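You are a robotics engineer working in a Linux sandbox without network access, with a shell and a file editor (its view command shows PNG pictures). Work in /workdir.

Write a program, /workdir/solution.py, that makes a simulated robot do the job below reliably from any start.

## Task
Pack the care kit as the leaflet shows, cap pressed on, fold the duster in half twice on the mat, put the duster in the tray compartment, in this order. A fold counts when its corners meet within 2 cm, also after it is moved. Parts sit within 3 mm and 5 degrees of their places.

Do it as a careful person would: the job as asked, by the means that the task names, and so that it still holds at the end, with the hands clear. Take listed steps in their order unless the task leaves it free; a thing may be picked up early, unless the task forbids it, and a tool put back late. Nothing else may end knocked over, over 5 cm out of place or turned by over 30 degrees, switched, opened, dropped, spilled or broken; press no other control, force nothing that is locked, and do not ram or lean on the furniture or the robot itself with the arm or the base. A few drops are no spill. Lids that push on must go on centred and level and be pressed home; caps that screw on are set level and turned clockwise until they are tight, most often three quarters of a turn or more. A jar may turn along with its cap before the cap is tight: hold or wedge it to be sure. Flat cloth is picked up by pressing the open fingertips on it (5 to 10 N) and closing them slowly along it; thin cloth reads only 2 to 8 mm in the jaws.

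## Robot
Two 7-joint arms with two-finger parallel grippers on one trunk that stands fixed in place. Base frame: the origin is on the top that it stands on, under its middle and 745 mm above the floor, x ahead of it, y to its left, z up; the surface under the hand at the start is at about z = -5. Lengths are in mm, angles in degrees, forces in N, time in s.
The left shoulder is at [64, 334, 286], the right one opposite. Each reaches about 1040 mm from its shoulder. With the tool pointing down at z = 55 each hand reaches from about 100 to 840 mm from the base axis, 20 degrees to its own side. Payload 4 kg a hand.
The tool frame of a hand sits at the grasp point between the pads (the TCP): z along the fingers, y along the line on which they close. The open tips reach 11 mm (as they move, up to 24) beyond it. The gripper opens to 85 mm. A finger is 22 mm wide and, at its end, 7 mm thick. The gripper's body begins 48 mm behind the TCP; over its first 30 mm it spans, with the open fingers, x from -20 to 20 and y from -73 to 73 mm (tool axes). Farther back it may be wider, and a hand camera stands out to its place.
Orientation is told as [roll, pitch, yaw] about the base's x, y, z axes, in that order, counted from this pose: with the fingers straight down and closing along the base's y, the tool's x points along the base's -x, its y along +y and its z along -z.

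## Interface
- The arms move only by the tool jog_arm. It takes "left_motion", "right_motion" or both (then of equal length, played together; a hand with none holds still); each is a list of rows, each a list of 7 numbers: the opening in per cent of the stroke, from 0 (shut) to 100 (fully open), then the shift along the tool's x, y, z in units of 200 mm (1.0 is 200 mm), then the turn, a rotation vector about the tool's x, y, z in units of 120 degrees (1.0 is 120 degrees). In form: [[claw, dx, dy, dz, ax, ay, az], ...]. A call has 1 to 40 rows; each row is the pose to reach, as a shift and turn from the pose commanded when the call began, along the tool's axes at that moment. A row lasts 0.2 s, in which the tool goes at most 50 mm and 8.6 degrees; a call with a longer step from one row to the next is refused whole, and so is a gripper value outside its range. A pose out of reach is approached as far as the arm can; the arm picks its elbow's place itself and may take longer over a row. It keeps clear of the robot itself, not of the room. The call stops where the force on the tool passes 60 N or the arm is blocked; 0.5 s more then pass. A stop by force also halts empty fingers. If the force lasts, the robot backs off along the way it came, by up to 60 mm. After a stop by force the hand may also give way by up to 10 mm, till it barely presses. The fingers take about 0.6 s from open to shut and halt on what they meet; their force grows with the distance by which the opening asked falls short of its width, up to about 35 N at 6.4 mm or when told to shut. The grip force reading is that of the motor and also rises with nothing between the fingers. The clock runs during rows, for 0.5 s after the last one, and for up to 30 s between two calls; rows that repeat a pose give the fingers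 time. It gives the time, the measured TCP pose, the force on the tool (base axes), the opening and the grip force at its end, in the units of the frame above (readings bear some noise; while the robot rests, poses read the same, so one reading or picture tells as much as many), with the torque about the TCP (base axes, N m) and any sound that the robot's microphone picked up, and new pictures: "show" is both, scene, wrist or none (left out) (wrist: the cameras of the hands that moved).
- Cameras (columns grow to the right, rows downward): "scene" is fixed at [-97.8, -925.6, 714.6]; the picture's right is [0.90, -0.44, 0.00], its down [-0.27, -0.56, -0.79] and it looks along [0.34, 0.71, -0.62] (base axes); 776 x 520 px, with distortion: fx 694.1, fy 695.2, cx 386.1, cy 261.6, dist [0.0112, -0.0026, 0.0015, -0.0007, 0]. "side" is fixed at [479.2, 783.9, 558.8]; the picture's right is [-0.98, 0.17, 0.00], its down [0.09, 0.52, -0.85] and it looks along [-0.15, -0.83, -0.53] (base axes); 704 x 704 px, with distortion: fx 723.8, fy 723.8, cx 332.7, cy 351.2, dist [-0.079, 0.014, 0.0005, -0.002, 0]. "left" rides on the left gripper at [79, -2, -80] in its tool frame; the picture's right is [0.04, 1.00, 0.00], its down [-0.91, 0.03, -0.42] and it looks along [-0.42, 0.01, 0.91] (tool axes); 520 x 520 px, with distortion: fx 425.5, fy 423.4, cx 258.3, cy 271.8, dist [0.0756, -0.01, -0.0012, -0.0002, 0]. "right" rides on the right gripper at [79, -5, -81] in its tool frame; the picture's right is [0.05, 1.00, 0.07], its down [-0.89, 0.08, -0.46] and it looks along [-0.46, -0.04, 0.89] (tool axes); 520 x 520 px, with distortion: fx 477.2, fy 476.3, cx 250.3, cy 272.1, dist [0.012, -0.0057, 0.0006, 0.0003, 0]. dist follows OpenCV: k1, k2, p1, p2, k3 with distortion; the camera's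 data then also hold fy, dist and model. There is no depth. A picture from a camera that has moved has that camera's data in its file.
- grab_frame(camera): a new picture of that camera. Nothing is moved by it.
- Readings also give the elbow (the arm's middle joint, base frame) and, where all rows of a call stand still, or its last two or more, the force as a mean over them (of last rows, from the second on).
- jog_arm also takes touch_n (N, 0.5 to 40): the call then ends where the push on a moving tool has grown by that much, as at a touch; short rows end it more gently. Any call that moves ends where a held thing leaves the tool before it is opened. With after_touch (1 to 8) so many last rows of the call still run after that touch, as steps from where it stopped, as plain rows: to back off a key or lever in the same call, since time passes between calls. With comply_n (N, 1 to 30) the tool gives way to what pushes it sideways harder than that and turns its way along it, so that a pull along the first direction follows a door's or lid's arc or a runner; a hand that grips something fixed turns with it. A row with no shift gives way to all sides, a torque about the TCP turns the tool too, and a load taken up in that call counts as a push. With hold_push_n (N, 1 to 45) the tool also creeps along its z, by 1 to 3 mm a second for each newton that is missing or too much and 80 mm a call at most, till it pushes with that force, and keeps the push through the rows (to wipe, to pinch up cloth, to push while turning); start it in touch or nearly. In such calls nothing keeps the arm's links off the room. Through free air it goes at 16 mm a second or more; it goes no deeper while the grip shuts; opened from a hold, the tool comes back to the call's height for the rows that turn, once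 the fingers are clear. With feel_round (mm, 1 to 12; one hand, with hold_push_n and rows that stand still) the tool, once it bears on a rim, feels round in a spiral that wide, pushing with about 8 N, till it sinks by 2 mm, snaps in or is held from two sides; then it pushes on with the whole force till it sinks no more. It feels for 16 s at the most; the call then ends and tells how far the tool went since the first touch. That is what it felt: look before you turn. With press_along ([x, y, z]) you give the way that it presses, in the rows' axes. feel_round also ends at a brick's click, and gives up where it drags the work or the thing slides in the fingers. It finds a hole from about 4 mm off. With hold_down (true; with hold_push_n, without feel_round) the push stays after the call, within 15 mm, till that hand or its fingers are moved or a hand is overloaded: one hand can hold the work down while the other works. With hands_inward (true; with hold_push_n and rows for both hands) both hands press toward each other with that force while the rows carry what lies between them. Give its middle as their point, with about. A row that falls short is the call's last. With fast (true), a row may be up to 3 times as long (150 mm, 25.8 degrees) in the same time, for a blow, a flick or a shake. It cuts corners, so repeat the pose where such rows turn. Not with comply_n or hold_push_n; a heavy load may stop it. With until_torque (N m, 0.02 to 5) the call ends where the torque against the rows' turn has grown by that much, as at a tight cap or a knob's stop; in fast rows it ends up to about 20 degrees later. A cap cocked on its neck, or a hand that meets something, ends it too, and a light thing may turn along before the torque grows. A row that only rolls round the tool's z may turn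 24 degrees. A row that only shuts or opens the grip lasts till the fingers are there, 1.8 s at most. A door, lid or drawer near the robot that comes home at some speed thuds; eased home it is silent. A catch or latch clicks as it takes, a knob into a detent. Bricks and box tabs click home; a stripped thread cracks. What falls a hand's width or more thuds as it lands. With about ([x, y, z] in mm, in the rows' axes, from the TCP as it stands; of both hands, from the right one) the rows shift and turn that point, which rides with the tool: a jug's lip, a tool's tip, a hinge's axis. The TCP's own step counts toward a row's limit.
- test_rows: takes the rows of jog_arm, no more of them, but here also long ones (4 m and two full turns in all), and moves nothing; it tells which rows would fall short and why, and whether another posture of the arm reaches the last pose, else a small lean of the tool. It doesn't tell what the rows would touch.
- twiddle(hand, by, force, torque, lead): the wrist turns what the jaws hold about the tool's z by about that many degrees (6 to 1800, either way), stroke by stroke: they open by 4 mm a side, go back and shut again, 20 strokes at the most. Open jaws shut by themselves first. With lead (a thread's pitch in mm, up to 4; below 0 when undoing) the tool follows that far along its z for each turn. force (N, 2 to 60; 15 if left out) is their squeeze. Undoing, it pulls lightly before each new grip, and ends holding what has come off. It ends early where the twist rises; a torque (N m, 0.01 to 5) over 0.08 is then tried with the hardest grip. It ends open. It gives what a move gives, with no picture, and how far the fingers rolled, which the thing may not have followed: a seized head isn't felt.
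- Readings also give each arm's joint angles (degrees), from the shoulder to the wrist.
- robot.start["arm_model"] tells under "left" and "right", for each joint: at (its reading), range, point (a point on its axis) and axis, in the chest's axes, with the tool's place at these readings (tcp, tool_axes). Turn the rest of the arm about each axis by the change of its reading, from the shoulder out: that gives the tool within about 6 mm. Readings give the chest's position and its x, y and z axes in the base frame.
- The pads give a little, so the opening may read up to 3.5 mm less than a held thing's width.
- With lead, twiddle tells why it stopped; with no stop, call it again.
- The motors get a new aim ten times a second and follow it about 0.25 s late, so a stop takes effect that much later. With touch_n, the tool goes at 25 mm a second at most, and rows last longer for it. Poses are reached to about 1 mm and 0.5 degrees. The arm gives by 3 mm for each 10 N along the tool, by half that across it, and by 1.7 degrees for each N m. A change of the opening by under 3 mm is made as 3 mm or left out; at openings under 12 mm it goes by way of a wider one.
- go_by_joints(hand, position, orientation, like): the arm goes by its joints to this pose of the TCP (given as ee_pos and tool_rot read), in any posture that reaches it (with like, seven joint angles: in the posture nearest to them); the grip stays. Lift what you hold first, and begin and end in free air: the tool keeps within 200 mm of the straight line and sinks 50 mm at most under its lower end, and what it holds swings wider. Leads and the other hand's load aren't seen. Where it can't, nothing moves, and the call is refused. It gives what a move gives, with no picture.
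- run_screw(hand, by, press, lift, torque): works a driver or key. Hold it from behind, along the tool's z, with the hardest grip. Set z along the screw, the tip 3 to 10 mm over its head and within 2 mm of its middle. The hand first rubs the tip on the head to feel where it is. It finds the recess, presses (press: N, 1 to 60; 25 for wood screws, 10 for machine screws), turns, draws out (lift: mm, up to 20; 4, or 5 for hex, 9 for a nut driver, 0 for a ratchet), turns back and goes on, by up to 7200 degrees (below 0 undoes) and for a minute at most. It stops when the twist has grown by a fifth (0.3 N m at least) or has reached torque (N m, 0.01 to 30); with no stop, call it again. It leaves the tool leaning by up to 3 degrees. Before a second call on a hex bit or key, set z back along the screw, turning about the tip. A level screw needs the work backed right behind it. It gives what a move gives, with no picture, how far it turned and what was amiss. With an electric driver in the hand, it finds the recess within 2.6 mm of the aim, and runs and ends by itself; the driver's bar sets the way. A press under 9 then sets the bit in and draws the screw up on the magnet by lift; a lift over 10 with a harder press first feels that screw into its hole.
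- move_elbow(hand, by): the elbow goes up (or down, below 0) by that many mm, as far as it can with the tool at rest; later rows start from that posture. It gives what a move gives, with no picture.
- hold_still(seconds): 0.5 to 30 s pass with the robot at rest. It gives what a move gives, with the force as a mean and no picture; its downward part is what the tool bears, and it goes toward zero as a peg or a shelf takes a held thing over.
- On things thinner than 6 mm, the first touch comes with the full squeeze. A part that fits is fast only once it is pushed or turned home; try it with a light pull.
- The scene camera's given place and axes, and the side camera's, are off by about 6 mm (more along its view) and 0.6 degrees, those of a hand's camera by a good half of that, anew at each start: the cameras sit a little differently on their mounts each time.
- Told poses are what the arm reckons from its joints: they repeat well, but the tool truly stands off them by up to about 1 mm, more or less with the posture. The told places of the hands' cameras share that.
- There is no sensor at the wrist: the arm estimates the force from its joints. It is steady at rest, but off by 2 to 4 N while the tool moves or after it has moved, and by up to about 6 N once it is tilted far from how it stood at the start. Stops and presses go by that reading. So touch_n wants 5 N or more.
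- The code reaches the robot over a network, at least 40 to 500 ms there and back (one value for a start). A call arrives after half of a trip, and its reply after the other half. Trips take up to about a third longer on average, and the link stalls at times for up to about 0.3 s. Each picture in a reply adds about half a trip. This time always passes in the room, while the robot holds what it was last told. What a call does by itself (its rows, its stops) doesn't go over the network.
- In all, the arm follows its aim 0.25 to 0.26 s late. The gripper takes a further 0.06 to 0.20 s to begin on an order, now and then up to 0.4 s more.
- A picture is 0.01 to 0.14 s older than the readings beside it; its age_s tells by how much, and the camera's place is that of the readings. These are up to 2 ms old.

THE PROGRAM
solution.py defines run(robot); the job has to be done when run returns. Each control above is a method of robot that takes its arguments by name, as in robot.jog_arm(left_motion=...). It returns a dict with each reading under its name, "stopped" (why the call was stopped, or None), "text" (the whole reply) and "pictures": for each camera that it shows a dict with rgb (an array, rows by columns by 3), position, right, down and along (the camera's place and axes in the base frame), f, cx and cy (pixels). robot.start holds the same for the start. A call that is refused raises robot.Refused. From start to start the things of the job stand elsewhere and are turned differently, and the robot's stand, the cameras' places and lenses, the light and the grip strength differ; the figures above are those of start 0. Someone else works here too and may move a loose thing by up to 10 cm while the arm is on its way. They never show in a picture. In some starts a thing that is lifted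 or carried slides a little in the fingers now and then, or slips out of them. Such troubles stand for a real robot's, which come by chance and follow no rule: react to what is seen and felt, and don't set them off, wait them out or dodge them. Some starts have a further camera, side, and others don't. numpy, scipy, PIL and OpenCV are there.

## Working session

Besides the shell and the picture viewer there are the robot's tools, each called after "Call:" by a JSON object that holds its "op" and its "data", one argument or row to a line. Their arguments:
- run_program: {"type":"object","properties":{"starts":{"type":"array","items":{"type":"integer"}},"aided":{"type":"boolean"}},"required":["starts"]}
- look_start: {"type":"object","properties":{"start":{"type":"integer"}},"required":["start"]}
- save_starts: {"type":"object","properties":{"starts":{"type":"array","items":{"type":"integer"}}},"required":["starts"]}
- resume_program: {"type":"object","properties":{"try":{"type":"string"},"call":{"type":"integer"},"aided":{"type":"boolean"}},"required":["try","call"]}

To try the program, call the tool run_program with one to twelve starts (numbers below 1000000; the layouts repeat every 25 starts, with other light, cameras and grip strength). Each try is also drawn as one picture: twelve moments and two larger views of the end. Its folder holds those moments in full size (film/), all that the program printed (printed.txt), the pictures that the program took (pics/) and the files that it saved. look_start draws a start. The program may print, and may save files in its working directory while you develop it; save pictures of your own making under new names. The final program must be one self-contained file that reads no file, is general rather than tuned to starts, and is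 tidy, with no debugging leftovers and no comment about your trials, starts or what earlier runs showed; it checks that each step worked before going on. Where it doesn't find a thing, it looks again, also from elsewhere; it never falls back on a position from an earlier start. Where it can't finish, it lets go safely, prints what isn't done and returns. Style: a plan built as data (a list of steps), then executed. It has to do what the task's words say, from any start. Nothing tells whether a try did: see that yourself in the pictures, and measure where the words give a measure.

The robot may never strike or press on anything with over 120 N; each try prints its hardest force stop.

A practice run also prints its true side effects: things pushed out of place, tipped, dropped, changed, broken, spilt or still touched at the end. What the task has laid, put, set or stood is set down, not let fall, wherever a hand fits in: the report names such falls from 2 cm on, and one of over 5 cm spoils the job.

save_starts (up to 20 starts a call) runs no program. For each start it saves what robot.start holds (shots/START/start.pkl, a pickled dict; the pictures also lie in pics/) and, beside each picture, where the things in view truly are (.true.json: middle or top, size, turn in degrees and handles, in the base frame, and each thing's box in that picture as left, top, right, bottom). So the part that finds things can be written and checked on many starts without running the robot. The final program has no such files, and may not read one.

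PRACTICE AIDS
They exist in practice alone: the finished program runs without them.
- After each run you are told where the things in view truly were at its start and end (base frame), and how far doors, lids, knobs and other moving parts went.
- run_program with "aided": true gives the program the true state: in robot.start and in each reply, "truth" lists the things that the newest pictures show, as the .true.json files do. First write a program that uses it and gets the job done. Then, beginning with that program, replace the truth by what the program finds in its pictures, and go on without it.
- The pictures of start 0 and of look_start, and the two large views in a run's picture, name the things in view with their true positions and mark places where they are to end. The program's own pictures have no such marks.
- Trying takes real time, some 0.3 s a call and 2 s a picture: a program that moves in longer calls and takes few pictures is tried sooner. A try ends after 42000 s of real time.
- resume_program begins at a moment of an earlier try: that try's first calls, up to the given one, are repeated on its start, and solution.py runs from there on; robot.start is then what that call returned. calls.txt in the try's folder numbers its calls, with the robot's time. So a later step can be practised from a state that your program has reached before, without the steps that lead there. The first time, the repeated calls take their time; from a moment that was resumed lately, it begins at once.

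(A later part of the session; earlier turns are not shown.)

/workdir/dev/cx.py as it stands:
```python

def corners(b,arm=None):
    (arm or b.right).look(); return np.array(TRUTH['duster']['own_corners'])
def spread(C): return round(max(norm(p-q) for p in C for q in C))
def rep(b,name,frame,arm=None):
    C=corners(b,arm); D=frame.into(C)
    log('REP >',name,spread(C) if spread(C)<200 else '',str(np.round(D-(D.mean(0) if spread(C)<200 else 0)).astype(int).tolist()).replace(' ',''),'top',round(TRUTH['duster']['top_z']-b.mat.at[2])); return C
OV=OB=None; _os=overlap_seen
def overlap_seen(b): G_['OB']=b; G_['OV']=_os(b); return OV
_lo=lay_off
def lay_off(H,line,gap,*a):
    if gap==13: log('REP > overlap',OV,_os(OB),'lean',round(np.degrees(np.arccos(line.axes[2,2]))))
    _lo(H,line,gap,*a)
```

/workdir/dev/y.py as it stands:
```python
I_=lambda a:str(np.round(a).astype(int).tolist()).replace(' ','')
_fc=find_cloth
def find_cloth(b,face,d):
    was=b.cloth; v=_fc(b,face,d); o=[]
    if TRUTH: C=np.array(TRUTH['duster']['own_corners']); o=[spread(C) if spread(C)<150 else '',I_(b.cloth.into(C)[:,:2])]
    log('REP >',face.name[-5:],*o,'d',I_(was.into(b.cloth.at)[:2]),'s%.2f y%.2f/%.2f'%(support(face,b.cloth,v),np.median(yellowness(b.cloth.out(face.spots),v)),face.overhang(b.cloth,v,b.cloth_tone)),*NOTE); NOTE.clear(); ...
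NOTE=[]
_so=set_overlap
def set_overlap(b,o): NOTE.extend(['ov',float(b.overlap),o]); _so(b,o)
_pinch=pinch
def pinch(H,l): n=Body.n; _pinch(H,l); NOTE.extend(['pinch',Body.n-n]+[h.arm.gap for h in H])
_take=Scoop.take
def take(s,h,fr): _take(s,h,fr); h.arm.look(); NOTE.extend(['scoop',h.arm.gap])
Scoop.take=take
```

View /workdir/runs/129_start605/film.png

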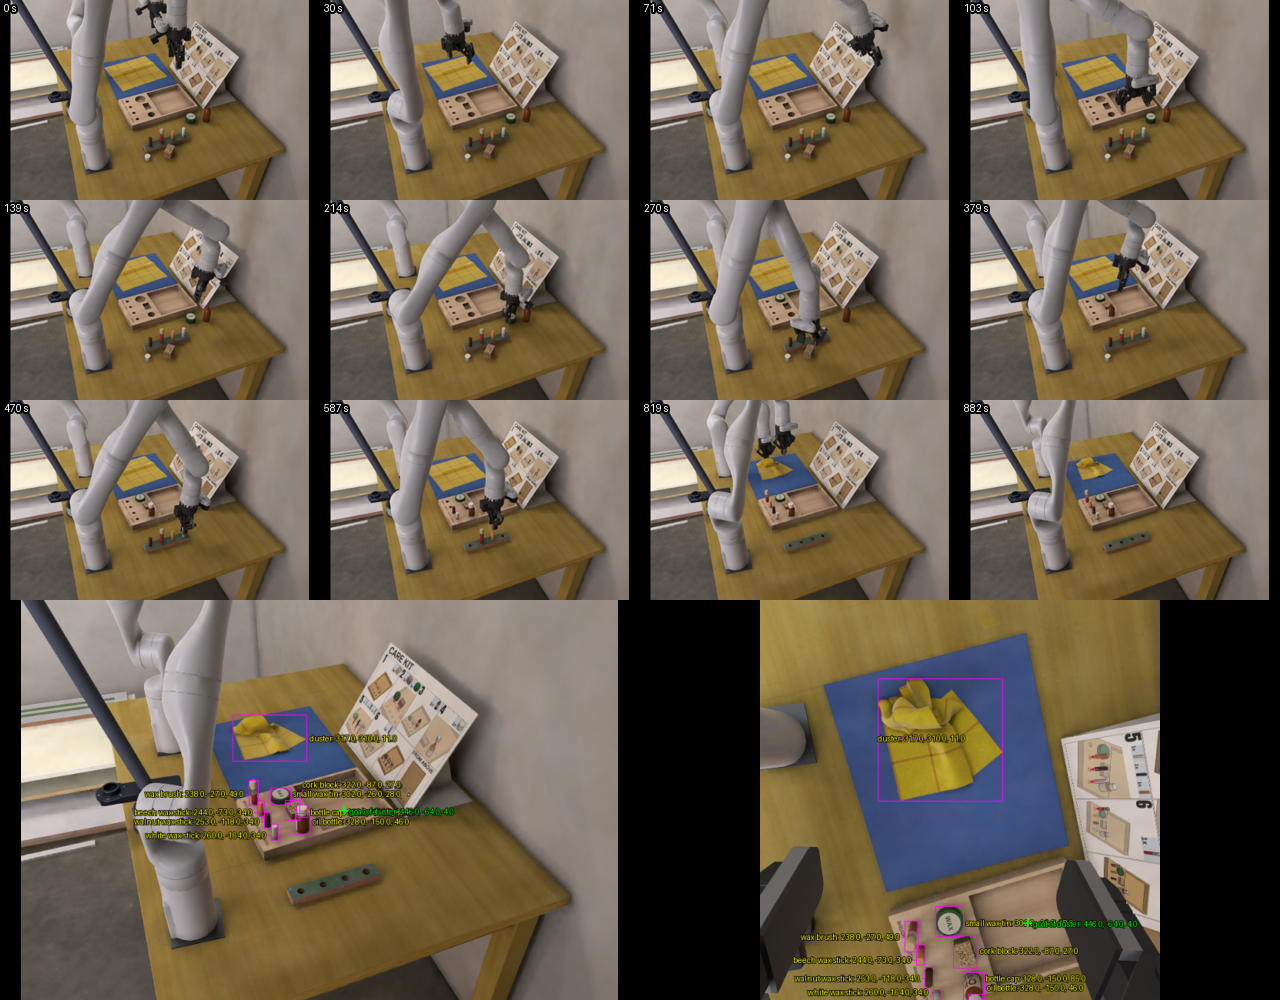

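```bash
cd /workdir && cat src/g_cloth.py src/h_fold.py src/z_plan.py
```

```text
# ---------------------------------------------------------------------------------------------
# The duster: holding it
# ---------------------------------------------------------------------------------------------
# The hands hold the cloth along a line. The frame of such a line has its origin at the
# fingertips, y along the line and x along the way in which the fingers close.

PINCH_GAP, PLEAT_GAPS, SLIDE_GAP = 55, (28, 22, 14), 42
FLAP = 23    # how much of the cloth stands between the pads


def leaning(frame, x, z, lean=0.0):
    """A line at this place in a frame, with the hands leaning toward its x."""
    return frame @ Pose(x * X + z * Z, spin(lean * Y))


@dataclass(frozen=True)
class Hold:
    """Where along a line a hand holds it, and how the hand is turned."""
    arm: Arm
    place: float
    yaw: float

    def tool(self, line, gap=0.0):
        return line @ Pose(self.place * Y + tip_reach(gap) * Z, hand_axes(self.yaw))

    def ease(self, lines, blocks):
        """The degrees left to the joints' limits along these lines; not above zero if they can't be followed."""
        tools = [self.tool(line) for line in lines]
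        turns = [self.arm.joints_for(tool)[4::2].sum() for tool in tools]
        if abs(np.diff(turns)).max() > 150 or self.arm.clearance(tools, blocks, PLEAT_GAPS[0]) < 3:
            return 0
        return min(map(self.arm.slack, tools))


@dataclass(frozen=True)
class Scoop:
    """A way to take an edge by its faces: the hand's lean, and the lower fingertip's x and z with the opening."""
    lean: float
    stops: tuple

    def line(self, frame, x, z, gap):
        return leaning(frame, x, z, self.lean) @ upright(-gap / 2 * X)

    def lines(self, frame):
        return [self.line(frame, *stop) for stop in self.stops]

    def take(self, hold, frame):
        lead([hold], self.lines(frame)[:1], self.stops[0][2], step=20)
        for before, after in zip(self.stops, self.stops[1:]):
            rows = np.linspace(before, after, int(norm(np.subtract(after, before)) / 7.5) + 2)[1:]
            lead([hold], [self.line(frame, *row) for row in rows], rows[:, 2], dwell=1 if after[2] else 3)


RIM_SCOOP = Scoop(50, ((62, 20, 50), (62, -16, 50), (21, -16, 50), (21, -16, 27.5), (3, 5, 0)))
CREASE_SCOOP = Scoop(45, ((30, 35, 42), (23, 7, 42), (5, 7, 42), (5, 8, 32), (5, 8, 0)))


def plan_holds(bench, options):
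    """The first holds that can follow their lines, and those lines. An option gives each arm's place, and lines."""
    blocks = bench.parts() + bench.room()
    for places, lines in options:
        teams = [[Hold(arm, place, yaw) for arm, place in places.items()] for yaw in (90, -90)]
        eases = [min(hold.ease(lines, blocks) for hold in holds) for holds in teams]
        if max(eases) > 0:
            return teams[np.argmax(eases)], lines
    raise Trouble("the duster is out of reach")


def lead(holds, lines, gaps=0.0, **options):
    """Move the hands with their line through these poses and openings."""
    stops = list(zip(lines, np.broadcast_to(gaps, len(lines))))
    paths = {hold.arm: [(hold.tool(line, gap), gap) for line, gap in stops] for hold in holds}
    holds[0].arm.body.move(paths, **options)


def reach(bench, holds, line, gap):
    """Bring the open hands above a line."""
    for hold in holds:
        hold.arm.set_gap(gap)
        hold.arm.travel(hold.tool(line + 80 * Z, gap), bench.blocks(hold.arm))
    lead(holds, [line + 55 * Z], gap, step=30, dwell=1)


def press_on(holds, line):
    """Feel for the cloth with the open fingertips and press gently; once more, if a finger folds in."""
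    for _ in range(4):
        lead(holds, [line + 20 * Z], PINCH_GAP, rows=3)
        lead(holds, [line + 7 * Z], PINCH_GAP, step=8, dwell=1)
        for hold in holds:
            lead([hold], [line + -1 * Z], PINCH_GAP, step=0.6, touch_n=5)
        holds[0].arm.body.move({hold.arm: [hold.arm.aim] for hold in holds}, dwell=7, hold_push_n=7)
        if all(hold.arm.gap > PINCH_GAP - 2 for hold in holds):
            return
    raise Trouble("the fingertips do not stand square on the duster")


def pinch(holds, line):
    """Close the fingertips slowly along the cloth, which draws up a pleat.

    They shut on the pleat just above the mat. A hand that gets nothing presses again, and for longer.
    """
    body = holds[0].arm.body
    for gap in PLEAT_GAPS:
        press_on(holds, line)
        for rows in (round((PINCH_GAP - gap) / 4), 2, 2):
            if body.move({hold.arm: [(hold.arm.aim, gap)] for hold in holds}, rows=rows, dwell=1, hold_push_n=8):
                break
        lead(holds, [line + 5 * Z], gap, rows=3, dwell=1)
        lead(holds, [line + 3 * Z], rows=7, dwell=2)
        holds = [hold for hold in holds if not hold.arm.holds_something]
        if not holds:
            return
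    raise Trouble("the fingers did not pick up the duster")


def slide(holds, line, distance):
    """Press the open fingertips lightly on the cloth and draw its top layer so far along the line's x."""
    body, arms = holds[0].arm.body, [hold.arm for hold in holds]
    lead(holds, [line + 13 * Z], SLIDE_GAP, step=15)
    lead(holds, [line + 3 * Z], SLIDE_GAP, step=4, dwell=1)
    body.move({arm: [arm.aim] for arm in arms}, dwell=3, hold_push_n=7)
    body.move({arm: [arm.aim + distance * line.axes[:, 0]] for arm in arms}, step=4, dwell=1, hold_push_n=7)
    body.move({arm: [arm.aim + 15 * Z, arm.aim + 50 * Z] for arm in arms}, rows=2)


def carry(holds, lines, step=12, dwell=0):
    """Lead the held cloth through these lines."""
    if not all(hold.arm.holds_something for hold in holds):
        raise Trouble("the fingers do not hold the duster")
    lead(holds, lines, step=step, dwell=dwell)
    holds[0].arm.check()


def lay_off(holds, line, gap, aside, rise):
    """Open the hands while they give way toward the flap between the pads, and take them up."""
    way = unit(level(line.axes[:, 0]))
    lead(holds, [line + aside * way + rise * Z], gap, rows=4)
    lead(holds, [line + 2 * aside * way + 45 * Z], gap, step=10)


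# ---------------------------------------------------------------------------------------------
# The duster: folding and stowing
# ---------------------------------------------------------------------------------------------
# Lifted by a pleat along its middle, the duster hangs folded once and is laid down so. Its end is
# then rested on the tray's rim, where a finger gets under both layers, and turned over to the other
# end. The paths give x and z of the held line, counted from where the corners come to lie.

DOWN_TO_MAT = ((-56, 172), (-46, 154), (-22, 128), (12, 105))
DOWN_TO_RIM = ((-90, 173), (-82, 168))
FIRST_LAY = ((57, 75), (88, 44), (106, 22), (117, 12))
RIM_Y, RIM_HOLD_Y = 96, 83
TURN_OVER = ((0.06, 58), (0.25, 92), (0.5, 103), (0.75, 75), (0.9, 40), (1, 12))
LAST_LAY = ((-69, 90), (51, 85), (93, 50), (111, 22), (121, 10))
LOWER_HALF_FLAT = 113    # the lower half lies flat this far from its corners; then the second crease begins
CREASE_UP = 19           # the upper half has to lie this far beyond the lower one to tip that crease up
PINCH_PLACES, PLEAT_STRETCH = (113, 89, 66), 3


def find_cloth(bench, face, distance):
    """Look from two sides for the cloth's upper face, round where it should be. Gives the views."""
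    park(bench, bench.left)
    bench.right.set_gap(STROKE)
    for farther in (0, 170):
        middle = bench.cloth.out(face.spots.mean(0))
        views = [view for turn in (-35, 35)
                 for view in bench.look_at(bench.right, middle, distance + farther, turn, 10)]
        rests = [upright(bench.cloth.at[2] * Z, bench.cloth.yaw + turn) for turn in range(-40, 41, 2)]
        guesses = [bench.cloth] + seek(face, rests, views, middle, 350, 2)[:12] if views else []
        guesses = [guess for guess in guesses if norm(guess.at - bench.cloth.at) < 160
                   and cover(guess.out(face.spots), views, bench.cloth_tone) > 0.65]
        scored = [(pose, share + cover(pose.out(face.spots), views) - face.overhang(pose, views, bench.cloth_tone))
                  for pose, share in best_fit(face, guesses[:6], views, (8, 8, 0, 0, 0, 4), reaches=(4, 3, 3))
                  if share > 0.3]
        if scored:
            bench.cloth = max(scored, key=lambda each: each[1])[0]
            return views
    raise Trouble(f"the {face.name} was not found")


def check_corners(bench, face, views):
    """See that no layer of the folded duster sticks out."""
    if face.overhang(bench.cloth, views, bench.cloth_tone) > 0.4:
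        raise Trouble("the corners of the duster do not meet")


def check_unmoved(bench, face):
    """See from near by that the cloth still lies where it was found."""
    views, pivot = [bench.right.look()], bench.cloth.into(bench.right.pose.at)
    pose = fit(face, bench.cloth, views, (3, 3, 2, 0, 0, 1), reaches=(8, 5, 3), pivot=pivot)
    if support(face, pose, views) < 0.1:
        raise Trouble("the duster has been moved")


def on_mat(bench, x, y, yaw=0.0):
    """A frame on the mat, given in that of the cloth."""
    return upright(level(bench.cloth.out([x, y, 0])) + bench.mat.at[2] * Z, bench.cloth.yaw + yaw)


def first_lay(hem, descent, rise):
    """The lines that lay the doubled cloth down with its hem trailing, and with its right end raised so high."""
    return [leaning(hem, x, z) for x, z in descent] + [
        leaning(hem @ Pose(share * rise / 2 * Z, spin(-share * rise / 4 * X)), x, z, 10 * share)
        for (x, z), share in zip(FIRST_LAY, (0.4, 0.7, 0.9, 1))]


def hem_by_rim(bench):
    """The middle of the doubled cloth's hem when it lies on the mat, with its end on the compartment's rim."""
    hem = bench.tray @ upright([COMPARTMENT_MIDDLE[0] - FOLDED / 2, RIM_HOLD_Y + PINCH_PLACES[0] + PLEAT_STRETCH,
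                                MAT_HEIGHT - TRAY_HEIGHT])
    beyond_mat = bench.mat.into(hem.out([FOLDED + 8, DUSTER_HALF, 0]))[0] - MAT_HALF[0]
    return hem @ upright(-np.clip(beyond_mat, 0, 18) * X)


def draw_out(bench):
    """Draw the open duster by its far hem a little away from the robot, where the arms have more room."""
    hem = on_mat(bench, DUSTER_HALF - 33, 0)
    holds, _ = plan_holds(bench, [({bench.right: -85, bench.left: 85}, [hem, leaning(hem, 25, 50)])])
    reach(bench, holds, hem, SLIDE_GAP)
    slide(holds, hem, 25)


def fold_first(bench, _attempt):
    """Fold the duster in half on the mat, and leave its right end on the rim of the compartment."""
    bench.cloth = bench.mat + Z
    views = find_cloth(bench, DUSTER, 470)
    bench.cloth_tone = np.median(yellowness(bench.cloth.out(DUSTER.spots), views))
    middle = on_mat(bench, 0, 0)
    flat = first_lay(bench.mat @ upright(-30 * Y), DOWN_TO_MAT, 0)
    propped = first_lay(hem_by_rim(bench), DOWN_TO_RIM, TRAY_HEIGHT - MAT_HEIGHT)
    way = [middle, middle + DOWN_TO_MAT[0][1] * Z, *flat, *propped]
    options = [({bench.right: -PINCH_PLACES[0], bench.left: place}, way) for place in PINCH_PLACES]
    try:
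        holds, _ = plan_holds(bench, options)
    except Trouble:
        draw_out(bench)
        raise
    reach(bench, holds, middle, PINCH_GAP)
    check_unmoved(bench, DUSTER)
    pinch(holds, middle)
    holds = [replace(hold, place=hold.place + np.copysign(PLEAT_STRETCH, hold.place)) for hold in holds]
    for lift, lay in ((way[1:2], flat), ([flat[3] + 15 * Z, flat[2] + 45 * Z], propped)):
        carry(holds, lift)
        carry(holds, lay[:1], step=25, dwell=3)
        carry(holds, lay[1:], dwell=5)
    lay_off(holds, propped[-1], 45, 3, 10)
    lead(holds, [propped[-1] + 110 * Z], 45, step=25)
    bench.cloth = hem_by_rim(bench) @ upright([-3, DUSTER_HALF, 2])


def check_strip(bench, _attempt):
    check_corners(bench, STRIP, find_cloth(bench, STRIP, 330))


def turn_over(end, rim, lean):
    """The lines that take the cloth's end from the rim over to its other end, and away from there."""
    span, swing = end.into(rim.at)[0], lean - RIM_SCOOP.lean
    arc = [leaning(end, span + (FLAP - span) * share, z, RIM_SCOOP.lean + swing * min(1, 1.25 * share))
           for share, z in TURN_OVER]
    return RIM_SCOOP.lines(rim)[:1] + arc + [leaning(end, FLAP - 22, 12, lean), leaning(end, FLAP - 30, 60, lean)]


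def overlap_seen(bench):
    """How far the held upper half lies beyond the lower half, told by the line across it."""
    guesses = [bench.cloth @ upright([FOLDED / 2, y - 70, 3]) for y in range(-21, 16, 3)]
    pose, share = best_fit(CROSS_LINE, guesses, [bench.right.look()], (0, 3, 0, 0, 0, 3))[0]
    return bench.cloth.into(pose.at)[1] + 70 if share > 0.3 else -3


def fold_second(bench, attempt):
    """Take the end that rests on the rim and lay it on the other end."""
    if attempt:
        find_cloth(bench, STRIP, 330)
    end = on_mat(bench, FOLDED / 2 - 3, -3, -90)
    rim = bench.tray @ upright([bench.tray.into(end.out([240, 2, 0]))[0], RIM_Y, 0], -90)
    (hold,), lines = plan_holds(bench, [({bench.right: 0}, turn_over(end, rim, lean)) for lean in range(-25, 20, 5)])
    reach(bench, [hold], lines[0], RIM_SCOOP.stops[0][2])
    check_unmoved(bench, STRIP)
    RIM_SCOOP.take(hold, rim)
    carry([hold], lines[1:-3])
    carry([hold], lines[-3:-2], step=8, dwell=1)
    last = lines[-3] + (1 - overlap_seen(bench)) * bench.cloth.axes[:, 1]
    carry([hold], [last], step=4, dwell=1)
    lay_off([hold], last, 13, -8, 3)
    bench.cloth, bench.overlap = bench.cloth + 3 * Z, 0


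def find_square(bench):
    """Find the twice folded duster. A small shift of what shows is one of its upper half on the lower half."""
    before, middle = bench.cloth, SQUARE.spots.mean(0)
    views = find_cloth(bench, SQUARE, 330)
    shift = before.into(bench.cloth.out(middle)) - middle
    if norm(shift) < 26:
        bench.overlap += shift[1]
    return views


def set_overlap(bench, overlap):
    """Slide the upper half on the lower one, till it lies so far beyond it."""
    top = on_mat(bench, FOLDED / 2, -47 - bench.overlap, -90)
    holds, _ = plan_holds(bench, [({bench.right: 0}, [top, top + 50 * Z])])
    reach(bench, holds, top, SLIDE_GAP)
    check_unmoved(bench, SQUARE)
    slide(holds, top, bench.overlap - overlap)
    bench.cloth, bench.overlap = bench.cloth @ upright((overlap - bench.overlap) * Y), overlap


def square_up(bench, _attempt):
    """Bring the upper half's corners over those of the lower half if they are off, and see that they meet."""
    views = find_square(bench)
    if abs(bench.overlap) > 11:
        set_overlap(bench, 2)
        views = find_square(bench)
    check_corners(bench, SQUARE, views)


def stow(bench, attempt):
    """Tip the second crease up, take the duster by it and draw it over the rim into the compartment.

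    The grip draws the upper half back to where it was.
    """
    if attempt:
        find_square(bench)
    set_overlap(bench, CREASE_UP + 2 * attempt)
    crease = on_mat(bench, FOLDED / 2, 2 * attempt - LOWER_HALF_FLAT - bench.overlap, -90)
    end = bench.tray @ upright([COMPARTMENT_MIDDLE[0], FOLDED / 2, -COMPARTMENT_DEPTH], -90)
    way = [leaning(crease, -20, 70)] + [leaning(end, x, z, max(0, x / 8)) for x, z in LAST_LAY]
    room = bench.tray.into(crease.at)[1] - TRAY_HALF[1]
    scoop = replace(CREASE_SCOOP, lean=np.interp(room, (40, 95), (15, CREASE_SCOOP.lean)))
    (hold,), lines = plan_holds(bench, [({bench.right: 0}, scoop.lines(crease) + way)])
    reach(bench, [hold], lines[0], SLIDE_GAP)
    check_unmoved(bench, SQUARE)
    scoop.take(hold, crease)
    carry([hold], way)
    lay_off([hold], way[-1], 24, (24 - hold.arm.gap) / 3, 3)
    bench.cloth = end @ upright([0, -FOLDED / 2, 5], 90)


def check_stowed(bench, _attempt):
    """See that the duster lies within the compartment and is still folded."""
    views = find_cloth(bench, SQUARE, 330)
    check_corners(bench, SQUARE, views)
    rim = bench.tray.out(rectangle_outline(*COMPARTMENT_MIDDLE, *np.add(COMPARTMENT_HALF, 5), 8)[0])
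    aside = bench.tray.into(bench.cloth.out(SQUARE.spots.mean(0)))[:2] - COMPARTMENT_MIDDLE
    if abs(aside).max() > FOLDED / 4 or cover(rim, views, bench.cloth_tone) > 0.04:
        raise Trouble("the duster is not within the compartment")


# ---------------------------------------------------------------------------------------------
# The plan
# ---------------------------------------------------------------------------------------------

@dataclass(frozen=True)
class Step:
    """A step of the job. Its action checks its own outcome and raises Trouble if that is not right."""
    name: str
    action: object
    arguments: tuple = ()
    attempts: int = 3


def let_go(bench):
    """Set down whatever the hands still hold, and take them up from the work."""
    arms = bench.left, bench.right
    laden = [arm for arm in arms if arm.holds_something]
    if laden:
        bench.body.move({arm: [Pose(level(arm.aim.at) + (bench.floor_at(arm.aim.at) + 35) * Z, arm.aim.axes)]
                         for arm in laden}, step=5, touch_n=7)
    for arm in laden:
        arm.load = np.empty((0, 3))
        arm.set_gap(arm.gap + 12, 3)
    bench.body.move({arm: [arm.raised(arm.aim, bench.table + 140, 0, False)] for arm in arms}, step=15)


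def stand_clear(bench, _attempt):
    for arm in (bench.left, bench.right):
        park(bench, arm)


PLAN = [
    Step("find the tray, the mat and the leaflet", find_furniture),
    Step("find the parts of the kit", find_parts),
    *(Step(f"pack the {part.name}", pack, (part,), 6) for part in LOOSE + RACKED),
    Step("fold the duster in half", fold_first),
    Step("check the first fold", check_strip),
    Step("fold the duster in half again", fold_second),
    Step("square up and check the second fold", square_up),
    Step("put the duster in the compartment", stow, (), 4),
    Step("check the duster in the compartment", check_stowed),
    Step("take the hands clear", stand_clear),
]


def carry_out(bench, step):
    for attempt in range(step.attempts):
        try:
            step.action(bench, attempt, *step.arguments)
            return True
        except Trouble as trouble:
            print(f"{step.name}: {trouble}")
            with suppress(Trouble):
                let_go(bench)
    return False


def run(robot):
    bench = Bench(robot)
    for index, step in enumerate(PLAN):
        if not carry_out(bench, step):
            print("Not done:", "; ".join(step.name for step in PLAN[index:]))
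            return
```

```bash
cd /workdir && cat mf.sh mx.sh rep.sh && ls dev runs/129_start605 runs/129_start605/film && ls runs/129_start605/pics | tail -40 && sed -n 410,440p runs/129_start605/calls.txt
```

```text
#!/bin/bash
cd /workdir; ./mk.sh src/[a-z]_*.py dev/hooks.py dev/hooks2.py dev/cx.py dev/y.py
#!/bin/bash
cd /workdir; ./mk.sh src/[a-z]_*.py dev/hooks.py dev/hooks2.py dev/tb.py dev/ids.py dev/cx.py dev/x.py
#!/bin/bash
cd /workdir; n=${1:-$(ls runs | tail -1 | cut -d_ -f1)}; for d in $(ls -dv runs/${n}_*); do echo $d $(grep -E '^#[0-9]+ t' $d/log.txt | tail -1 | cut -d' ' -f1,2) $(grep 'TR proud' $d/log.txt | awk '{printf "%s/%s ",$(NF-2),$(NF-1)}'); grep -E 'REP (!!|CRASH|>)|Error' $d/log.txt | cut -c5-${2:-170}; grep -E '^  File' $d/log.txt | tail -2; done; date
dev:
base0.py
base1.py
cx.py
dr.py
fo.py
hooks.py
hooks2.py
ids.py
l.py
pack1.py
pp.py
pq.py
r1.py
r10.py
r11.py
r12.py
r2.py
r3.py
r4.py
r5.py
r6.py
r7.py
r8.py
r9.py
run1.py
run2.py
tb.py
x.py
x_full.py
y.py

runs/129_start605:
calls.txt
film
film.png
pics
printed.txt
solution.py

runs/129_start605/film:
00_0s.png
01_30s.png
02_71s.png
03_103s.png
04_139s.png
05_214s.png
06_270s.png
07_379s.png
08_470s.png
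09_587s.png
10_819s.png
11_882s.png
368_right.json
368_right.png
376_right.json
376_right.png
388_right.json
388_right.png
391_right.json
391_right.png
395_right.json
395_right.png
435_right.json
435_right.png
443_right.json
443_right.png
455_right.json
455_right.png
458_right.json
458_right.png
463_right.json
463_right.png
466_right.json
466_right.png
473_right.json
473_right.png
491_right.json
491_right.png
494_right.json
494_right.png
497_right.json
497_right.png
500_right.json
500_right.png
507_right.json
507_right.png
510_right.json
510_right.png
513_right.json
513_right.png
516_right.json
516_right.png
410 743.7 s go_by_joints
411 744.6 s jog_arm
412 744.8 s grab_frame
413 749.9 s go_by_joints
414 751.2 s jog_arm
415 755.5 s go_by_joints
416 756.4 s jog_arm
417 756.6 s grab_frame
418 761.1 s go_by_joints
419 762.0 s jog_arm
420 762.2 s grab_frame
421 764.8 s jog_arm
422 774.0 s go_by_joints
423 776.1 s jog_arm
424 781.5 s go_by_joints
425 782.6 s jog_arm
426 782.8 s grab_frame
427 784.2 s jog_arm
428 785.5 s jog_arm
429 788.9 s jog_arm
430 791.8 s jog_arm
431 794.1 s jog_arm
432 797.6 s jog_arm
433 799.9 s jog_arm
434 808.5 s jog_arm
435 812.2 s jog_arm
436 819.5 s jog_arm
437 821.1 s jog_arm
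438 823.2 s jog_arm
439 828.4 s go_by_joints
440 830.3 s jog_arm
```

```bash
cd /workdir && cat dev/hooks.py dev/hooks2.py dev/cx.py dev/y.py dev/x.py mk.sh && ./mf.sh
```

```text
# ---- dev hooks
import pickle, time
_LOG=open('log.txt','w')
def log(*a): _LOG.write(' '.join(str(np.round(x,1).tolist()) if isinstance(x,(np.ndarray,float)) else str(x) for x in a)+'\n'); _LOG.flush()
TRUTH={}
_call=Body.call
def _logged(self,control,**k):
    try: r=_call(self,control,**k)
    except Trouble as e: log('REFUSED',e); raise
    Body.n=getattr(Body,'n',0)+1
    extra=[l[:200] for l in r['text'].split('\n') if not l.startswith(('left_','right_','chest','t:','picture')) and 'joints allow' not in l]
    for h in ('left','right'):
        if h+'_motion' in k or k.get('hand')==h:
            log('#%d t%.1f'%(Body.n,r['t']),control[:3],h[0],{a:b for a,b in k.items() if a in('touch_n','hold_push_n','feel_round','comply_n')} or '',r[h+'_ee_pos'],r[h+'_tool_rot'],'F',r[h+'_force'],'gap',r[h+'_finger_gap'],r[h+'_finger_force'],'q',[round(x) for x in r[h+'_joint angles']],extra or '')
    return r
Body.call=_logged
class Spy:
    def __init__(s,r):
        s._r=r
        if 'arm_model' not in r.start: r.start['arm_model']=pickle.loads(bytes.fromhex(AM))
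        for t in r.start.get('truth',[]): TRUTH[t['name']]=t
    def __getattr__(s,k): return getattr(s._r,k)
    def grab_frame(s,camera):
        r=s._r.grab_frame(camera=camera); Body.n=getattr(Body,'n',0)+1
        for t in r.get('truth',[]):
            o=TRUTH.get(t['name']); TRUTH[t['name']]=t
        Spy.last=r
        log('#%d PIC'%Body.n,camera,getattr(Spy,'tag',''))
        return r

import builtins, traceback, sys
DATA=[]; TN={p:('small wax tin' if p is TIN else p.name) for p in LOOSE+RACKED}
def print(*a): log('REP !!',*[str(x)[:230] for x in a])
def _stack(): return '/'.join(f.name for f in traceback.extract_stack()[:-2] if f.name not in('<module>','run','carry_out','_run','w','_look','<genexpr>','look_at','_co','_judge') and 'solution' in f.filename)
def _look(self):
    Spy.tag=_stack(); p=self.body.robot.grab_frame(camera=self.name)['pictures'][self.name]
    DATA.append(dict(tag=Spy.tag,n=Body.n,pic={**p,'rgb':cv2.imencode('.png',p['rgb'])[1]},truth=Spy.last.get('truth'),hand=self.name,cam=(self.camera_error.at,self.camera_error.axes),
        reply={k:v for k,v in self.body.reply.items() if k.startswith(('left_','right_'))}))
    return View(self,p)
Arm.look=_look
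def terr(part,pose):
    t=TRUTH.get(TN[part])
    return (pose.out(part.middle)-t['centre'],'tilt',round(np.degrees(np.arccos(np.clip(pose.axes[2,2],-1,1)))),t['tilt']) if t else (pose.out(part.middle),'tilt',round(np.degrees(np.arccos(np.clip(pose.axes[2,2],-1,1)))))
def trace(o,name,f):
    g=o[name] if isinstance(o,dict) else getattr(o,name)
    def w(*a,**k):
        t=time.process_time(); r=g(*a,**k); log('TR',name,*f(r,*a,**k),'(%.1fs)'%(time.process_time()-t)); return r
    o.__setitem__(name,w) if isinstance(o,dict) else setattr(o,name,w)
G_=globals()
trace(Bench,'judge',lambda r,b,p,*a,**k:(_stack().split('/')[-2:],p.name,[round(float(x[1]),2) for x in r[:3]],*(terr(p,r[0][0]) if r else ())))
trace(G_,'plan_transfer',lambda r,b,p,*a:(p.name,)+((r.cost,'pitch',round(np.degrees(np.arctan2(r.grip.axes[2,0],-r.grip.axes[2,2])))) if r else (None,)))
trace(G_,'grip_seen',lambda r,p,g,v,*a:(p.name,(g@r.inverse()).at,spin_of((g@r.inverse()).axes),round(support(p.shape,v.tool@r.inverse(),[v]),2)*100,*terr(p,v.tool@r.inverse())))
trace(G_,'proud_by',lambda r,b,p:(p.name,r,TRUTH and TRUTH[TN[p]]['foot_top_z'][0]-TRUTH['wooden tray']['foot_top_z'][1]-p.seat.at[2]))
def _P(p): return None if p is None else (p.at,p.axes)
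def dump_state(b):
    return dict(n=Body.n,cloth=_P(b.cloth),tone=b.cloth_tone,ov=b.overlap,**{k:_P(getattr(b,k)) for k in('tray','mat','rack','leaflet')},places={p.name:_P(q) for p,q in b.places.items()},packed=[p.name for p in b.packed],cam=[_P(b.left.camera_error),_P(b.right.camera_error)],searching=b.searching,tcp=b.right.pose.at)
def load_state(b,s):
    N={p.name:p for p in TN}
    for k in('tray','mat','rack','leaflet'): setattr(b,k,s[k] and Pose(*s[k]))
    b.places={N[k]:Pose(*v) for k,v in s['places'].items()}; b.packed=[N[k] for k in s['packed']]; b.searching=s['searching']
    if s.get('cloth'): b.cloth=Pose(*s['cloth']); b.cloth_tone=s['tone']; b.overlap=s['ov']
    b.left.camera_error,b.right.camera_error=[Pose(*c) for c in s['cam']]
STATES={}
_carry=carry_out
def _co(b,step):
    STATES[step.name]=dump_state(b); log('REP STEP',step.name,'#%d'%Body.n); return _carry(b,step)
carry_out=_co
_run=run
def run(robot):
    try: _run(Spy(robot))
    except Exception: log('REP CRASH',traceback.format_exc()[-900:])
    finally: pickle.dump(DATA,open('data.pkl','wb')); pickle.dump(STATES,open('states.pkl','wb')); log('REP END')

def corners(b,arm=None):
    (arm or b.right).look(); return np.array(TRUTH['duster']['own_corners'])
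def spread(C): return round(max(norm(p-q) for p in C for q in C))
def rep(b,name,frame,arm=None):
    C=corners(b,arm); D=frame.into(C)
    log('REP >',name,spread(C) if spread(C)<200 else '',str(np.round(D-(D.mean(0) if spread(C)<200 else 0)).astype(int).tolist()).replace(' ',''),'top',round(TRUTH['duster']['top_z']-b.mat.at[2])); return C
OV=OB=None; _os=overlap_seen
def overlap_seen(b): G_['OB']=b; G_['OV']=_os(b); return OV
_lo=lay_off
def lay_off(H,line,gap,*a):
    if gap==13: log('REP > overlap',OV,_os(OB),'lean',round(np.degrees(np.arccos(line.axes[2,2]))))
    _lo(H,line,gap,*a)
I_=lambda a:str(np.round(a).astype(int).tolist()).replace(' ','')
_fc=find_cloth
def find_cloth(b,face,d):
    was=b.cloth; v=_fc(b,face,d); o=[]
    if TRUTH: C=np.array(TRUTH['duster']['own_corners']); o=[spread(C) if spread(C)<150 else '',I_(b.cloth.into(C)[:,:2])]
    log('REP >',face.name[-5:],*o,'d',I_(was.into(b.cloth.at)[:2]),'s%.2f y%.2f/%.2f'%(support(face,b.cloth,v),np.median(yellowness(b.cloth.out(face.spots),v)),face.overhang(b.cloth,v,b.cloth_tone)),*NOTE); NOTE.clear(); return v
NOTE=[]
_so=set_overlap
def set_overlap(b,o): NOTE.extend(['ov',float(b.overlap),o]); _so(b,o)
_pinch=pinch
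def pinch(H,l): n=Body.n; _pinch(H,l); NOTE.extend(['pinch',Body.n-n]+[h.arm.gap for h in H])
_take=Scoop.take
def take(s,h,fr): _take(s,h,fr); h.arm.look(); NOTE.extend(['scoop',h.arm.gap])
Scoop.take=take
I_=lambda a:str(np.round(a).astype(int).tolist()).replace(' ','')
TC=lambda:np.array(TRUTH['duster']['own_corners'])
def cloth_bench(b,attempt=0):
    G_['B_']=b; truth_bench(b); T=b.tray
    if 'DRY' not in G_: b.calibrate(b.right); b.mat=b.mat+(b.tray.at[2]-T.at[2])*Z; log('REP > tray',T.into(b.tray.at))
    b.packed=list(TN); G_['V']=VARS.get(sid(b.body.robot),{}); G_.update(V); log('REP > V',*V.items())
_fc=find_cloth
def find_cloth(b,face,d):
    if 'DRY' in G_:
        if face is DUSTER: C=TC(); b.cloth=upright(C.mean(0),b.mat.yaw+wrap(bearing(C[3]-C[0])-b.mat.yaw,90))
        park(b,b.left); return b.look_at(b.right,b.cloth.at,d,35,10)
    was=b.cloth; v=_fc(b,face,d); C=TC()
    log('REP >',face.name[-5:],spread(C) if spread(C)<150 else '',I_(b.cloth.into(C)[:,:2]),'d',I_(was.into(b.cloth.at)[:2]),'s%.2f c%.2f f%.2f'%(support(face,b.cloth,v),cover(b.cloth.out(face.spots),v,b.cloth_tone),face.overhang(b.cloth,v,b.cloth_tone))); return v
def check_unmoved(b,face):
    v=[b.right.look()]; p=fit(face,b.cloth,v,(3,3,2,0,0,1),reaches=(8,5,3),pivot=b.cloth.into(b.right.pose.at)); G_['UM']='um%.2f/%d'%(support(face,p,v),len(hits(face,p,v)))
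_pinch=pinch
def pinch(H,l): _pinch(H,l); log('REP > pinch',UM,*[(h.place,h.arm.gap) for h in H])
_take=Scoop.take
def take(s,h,fr):
    _take(s,h,fr); h.arm.look(); log('REP > scoop',UM,h.arm.gap)
Scoop.take=take
PLAN=[Step('bench',cloth_bench)]+[replace(s,attempts=1) for s in PLAN if 'duster' in s.name or 'fold' in s.name]
VARS={}
if "DRY" in G_: check_corners=lambda *a:0; check_stowed=0; PLAN=PLAN[:-1]
#!/bin/bash
# mk.sh files... : builds solution.py with the arm model embedded (for resumes)
cd /workdir; cat "$@" > solution.py
python3 - <<'F'
import pickle,sys; sys.path.insert(0,'/workdir')
from tu import *
open('/workdir/solution.py','a').write('AM=%r\n'%pickle.dumps(start(0)['arm_model']).hex())
F
python3 /workdir/lint.py
```

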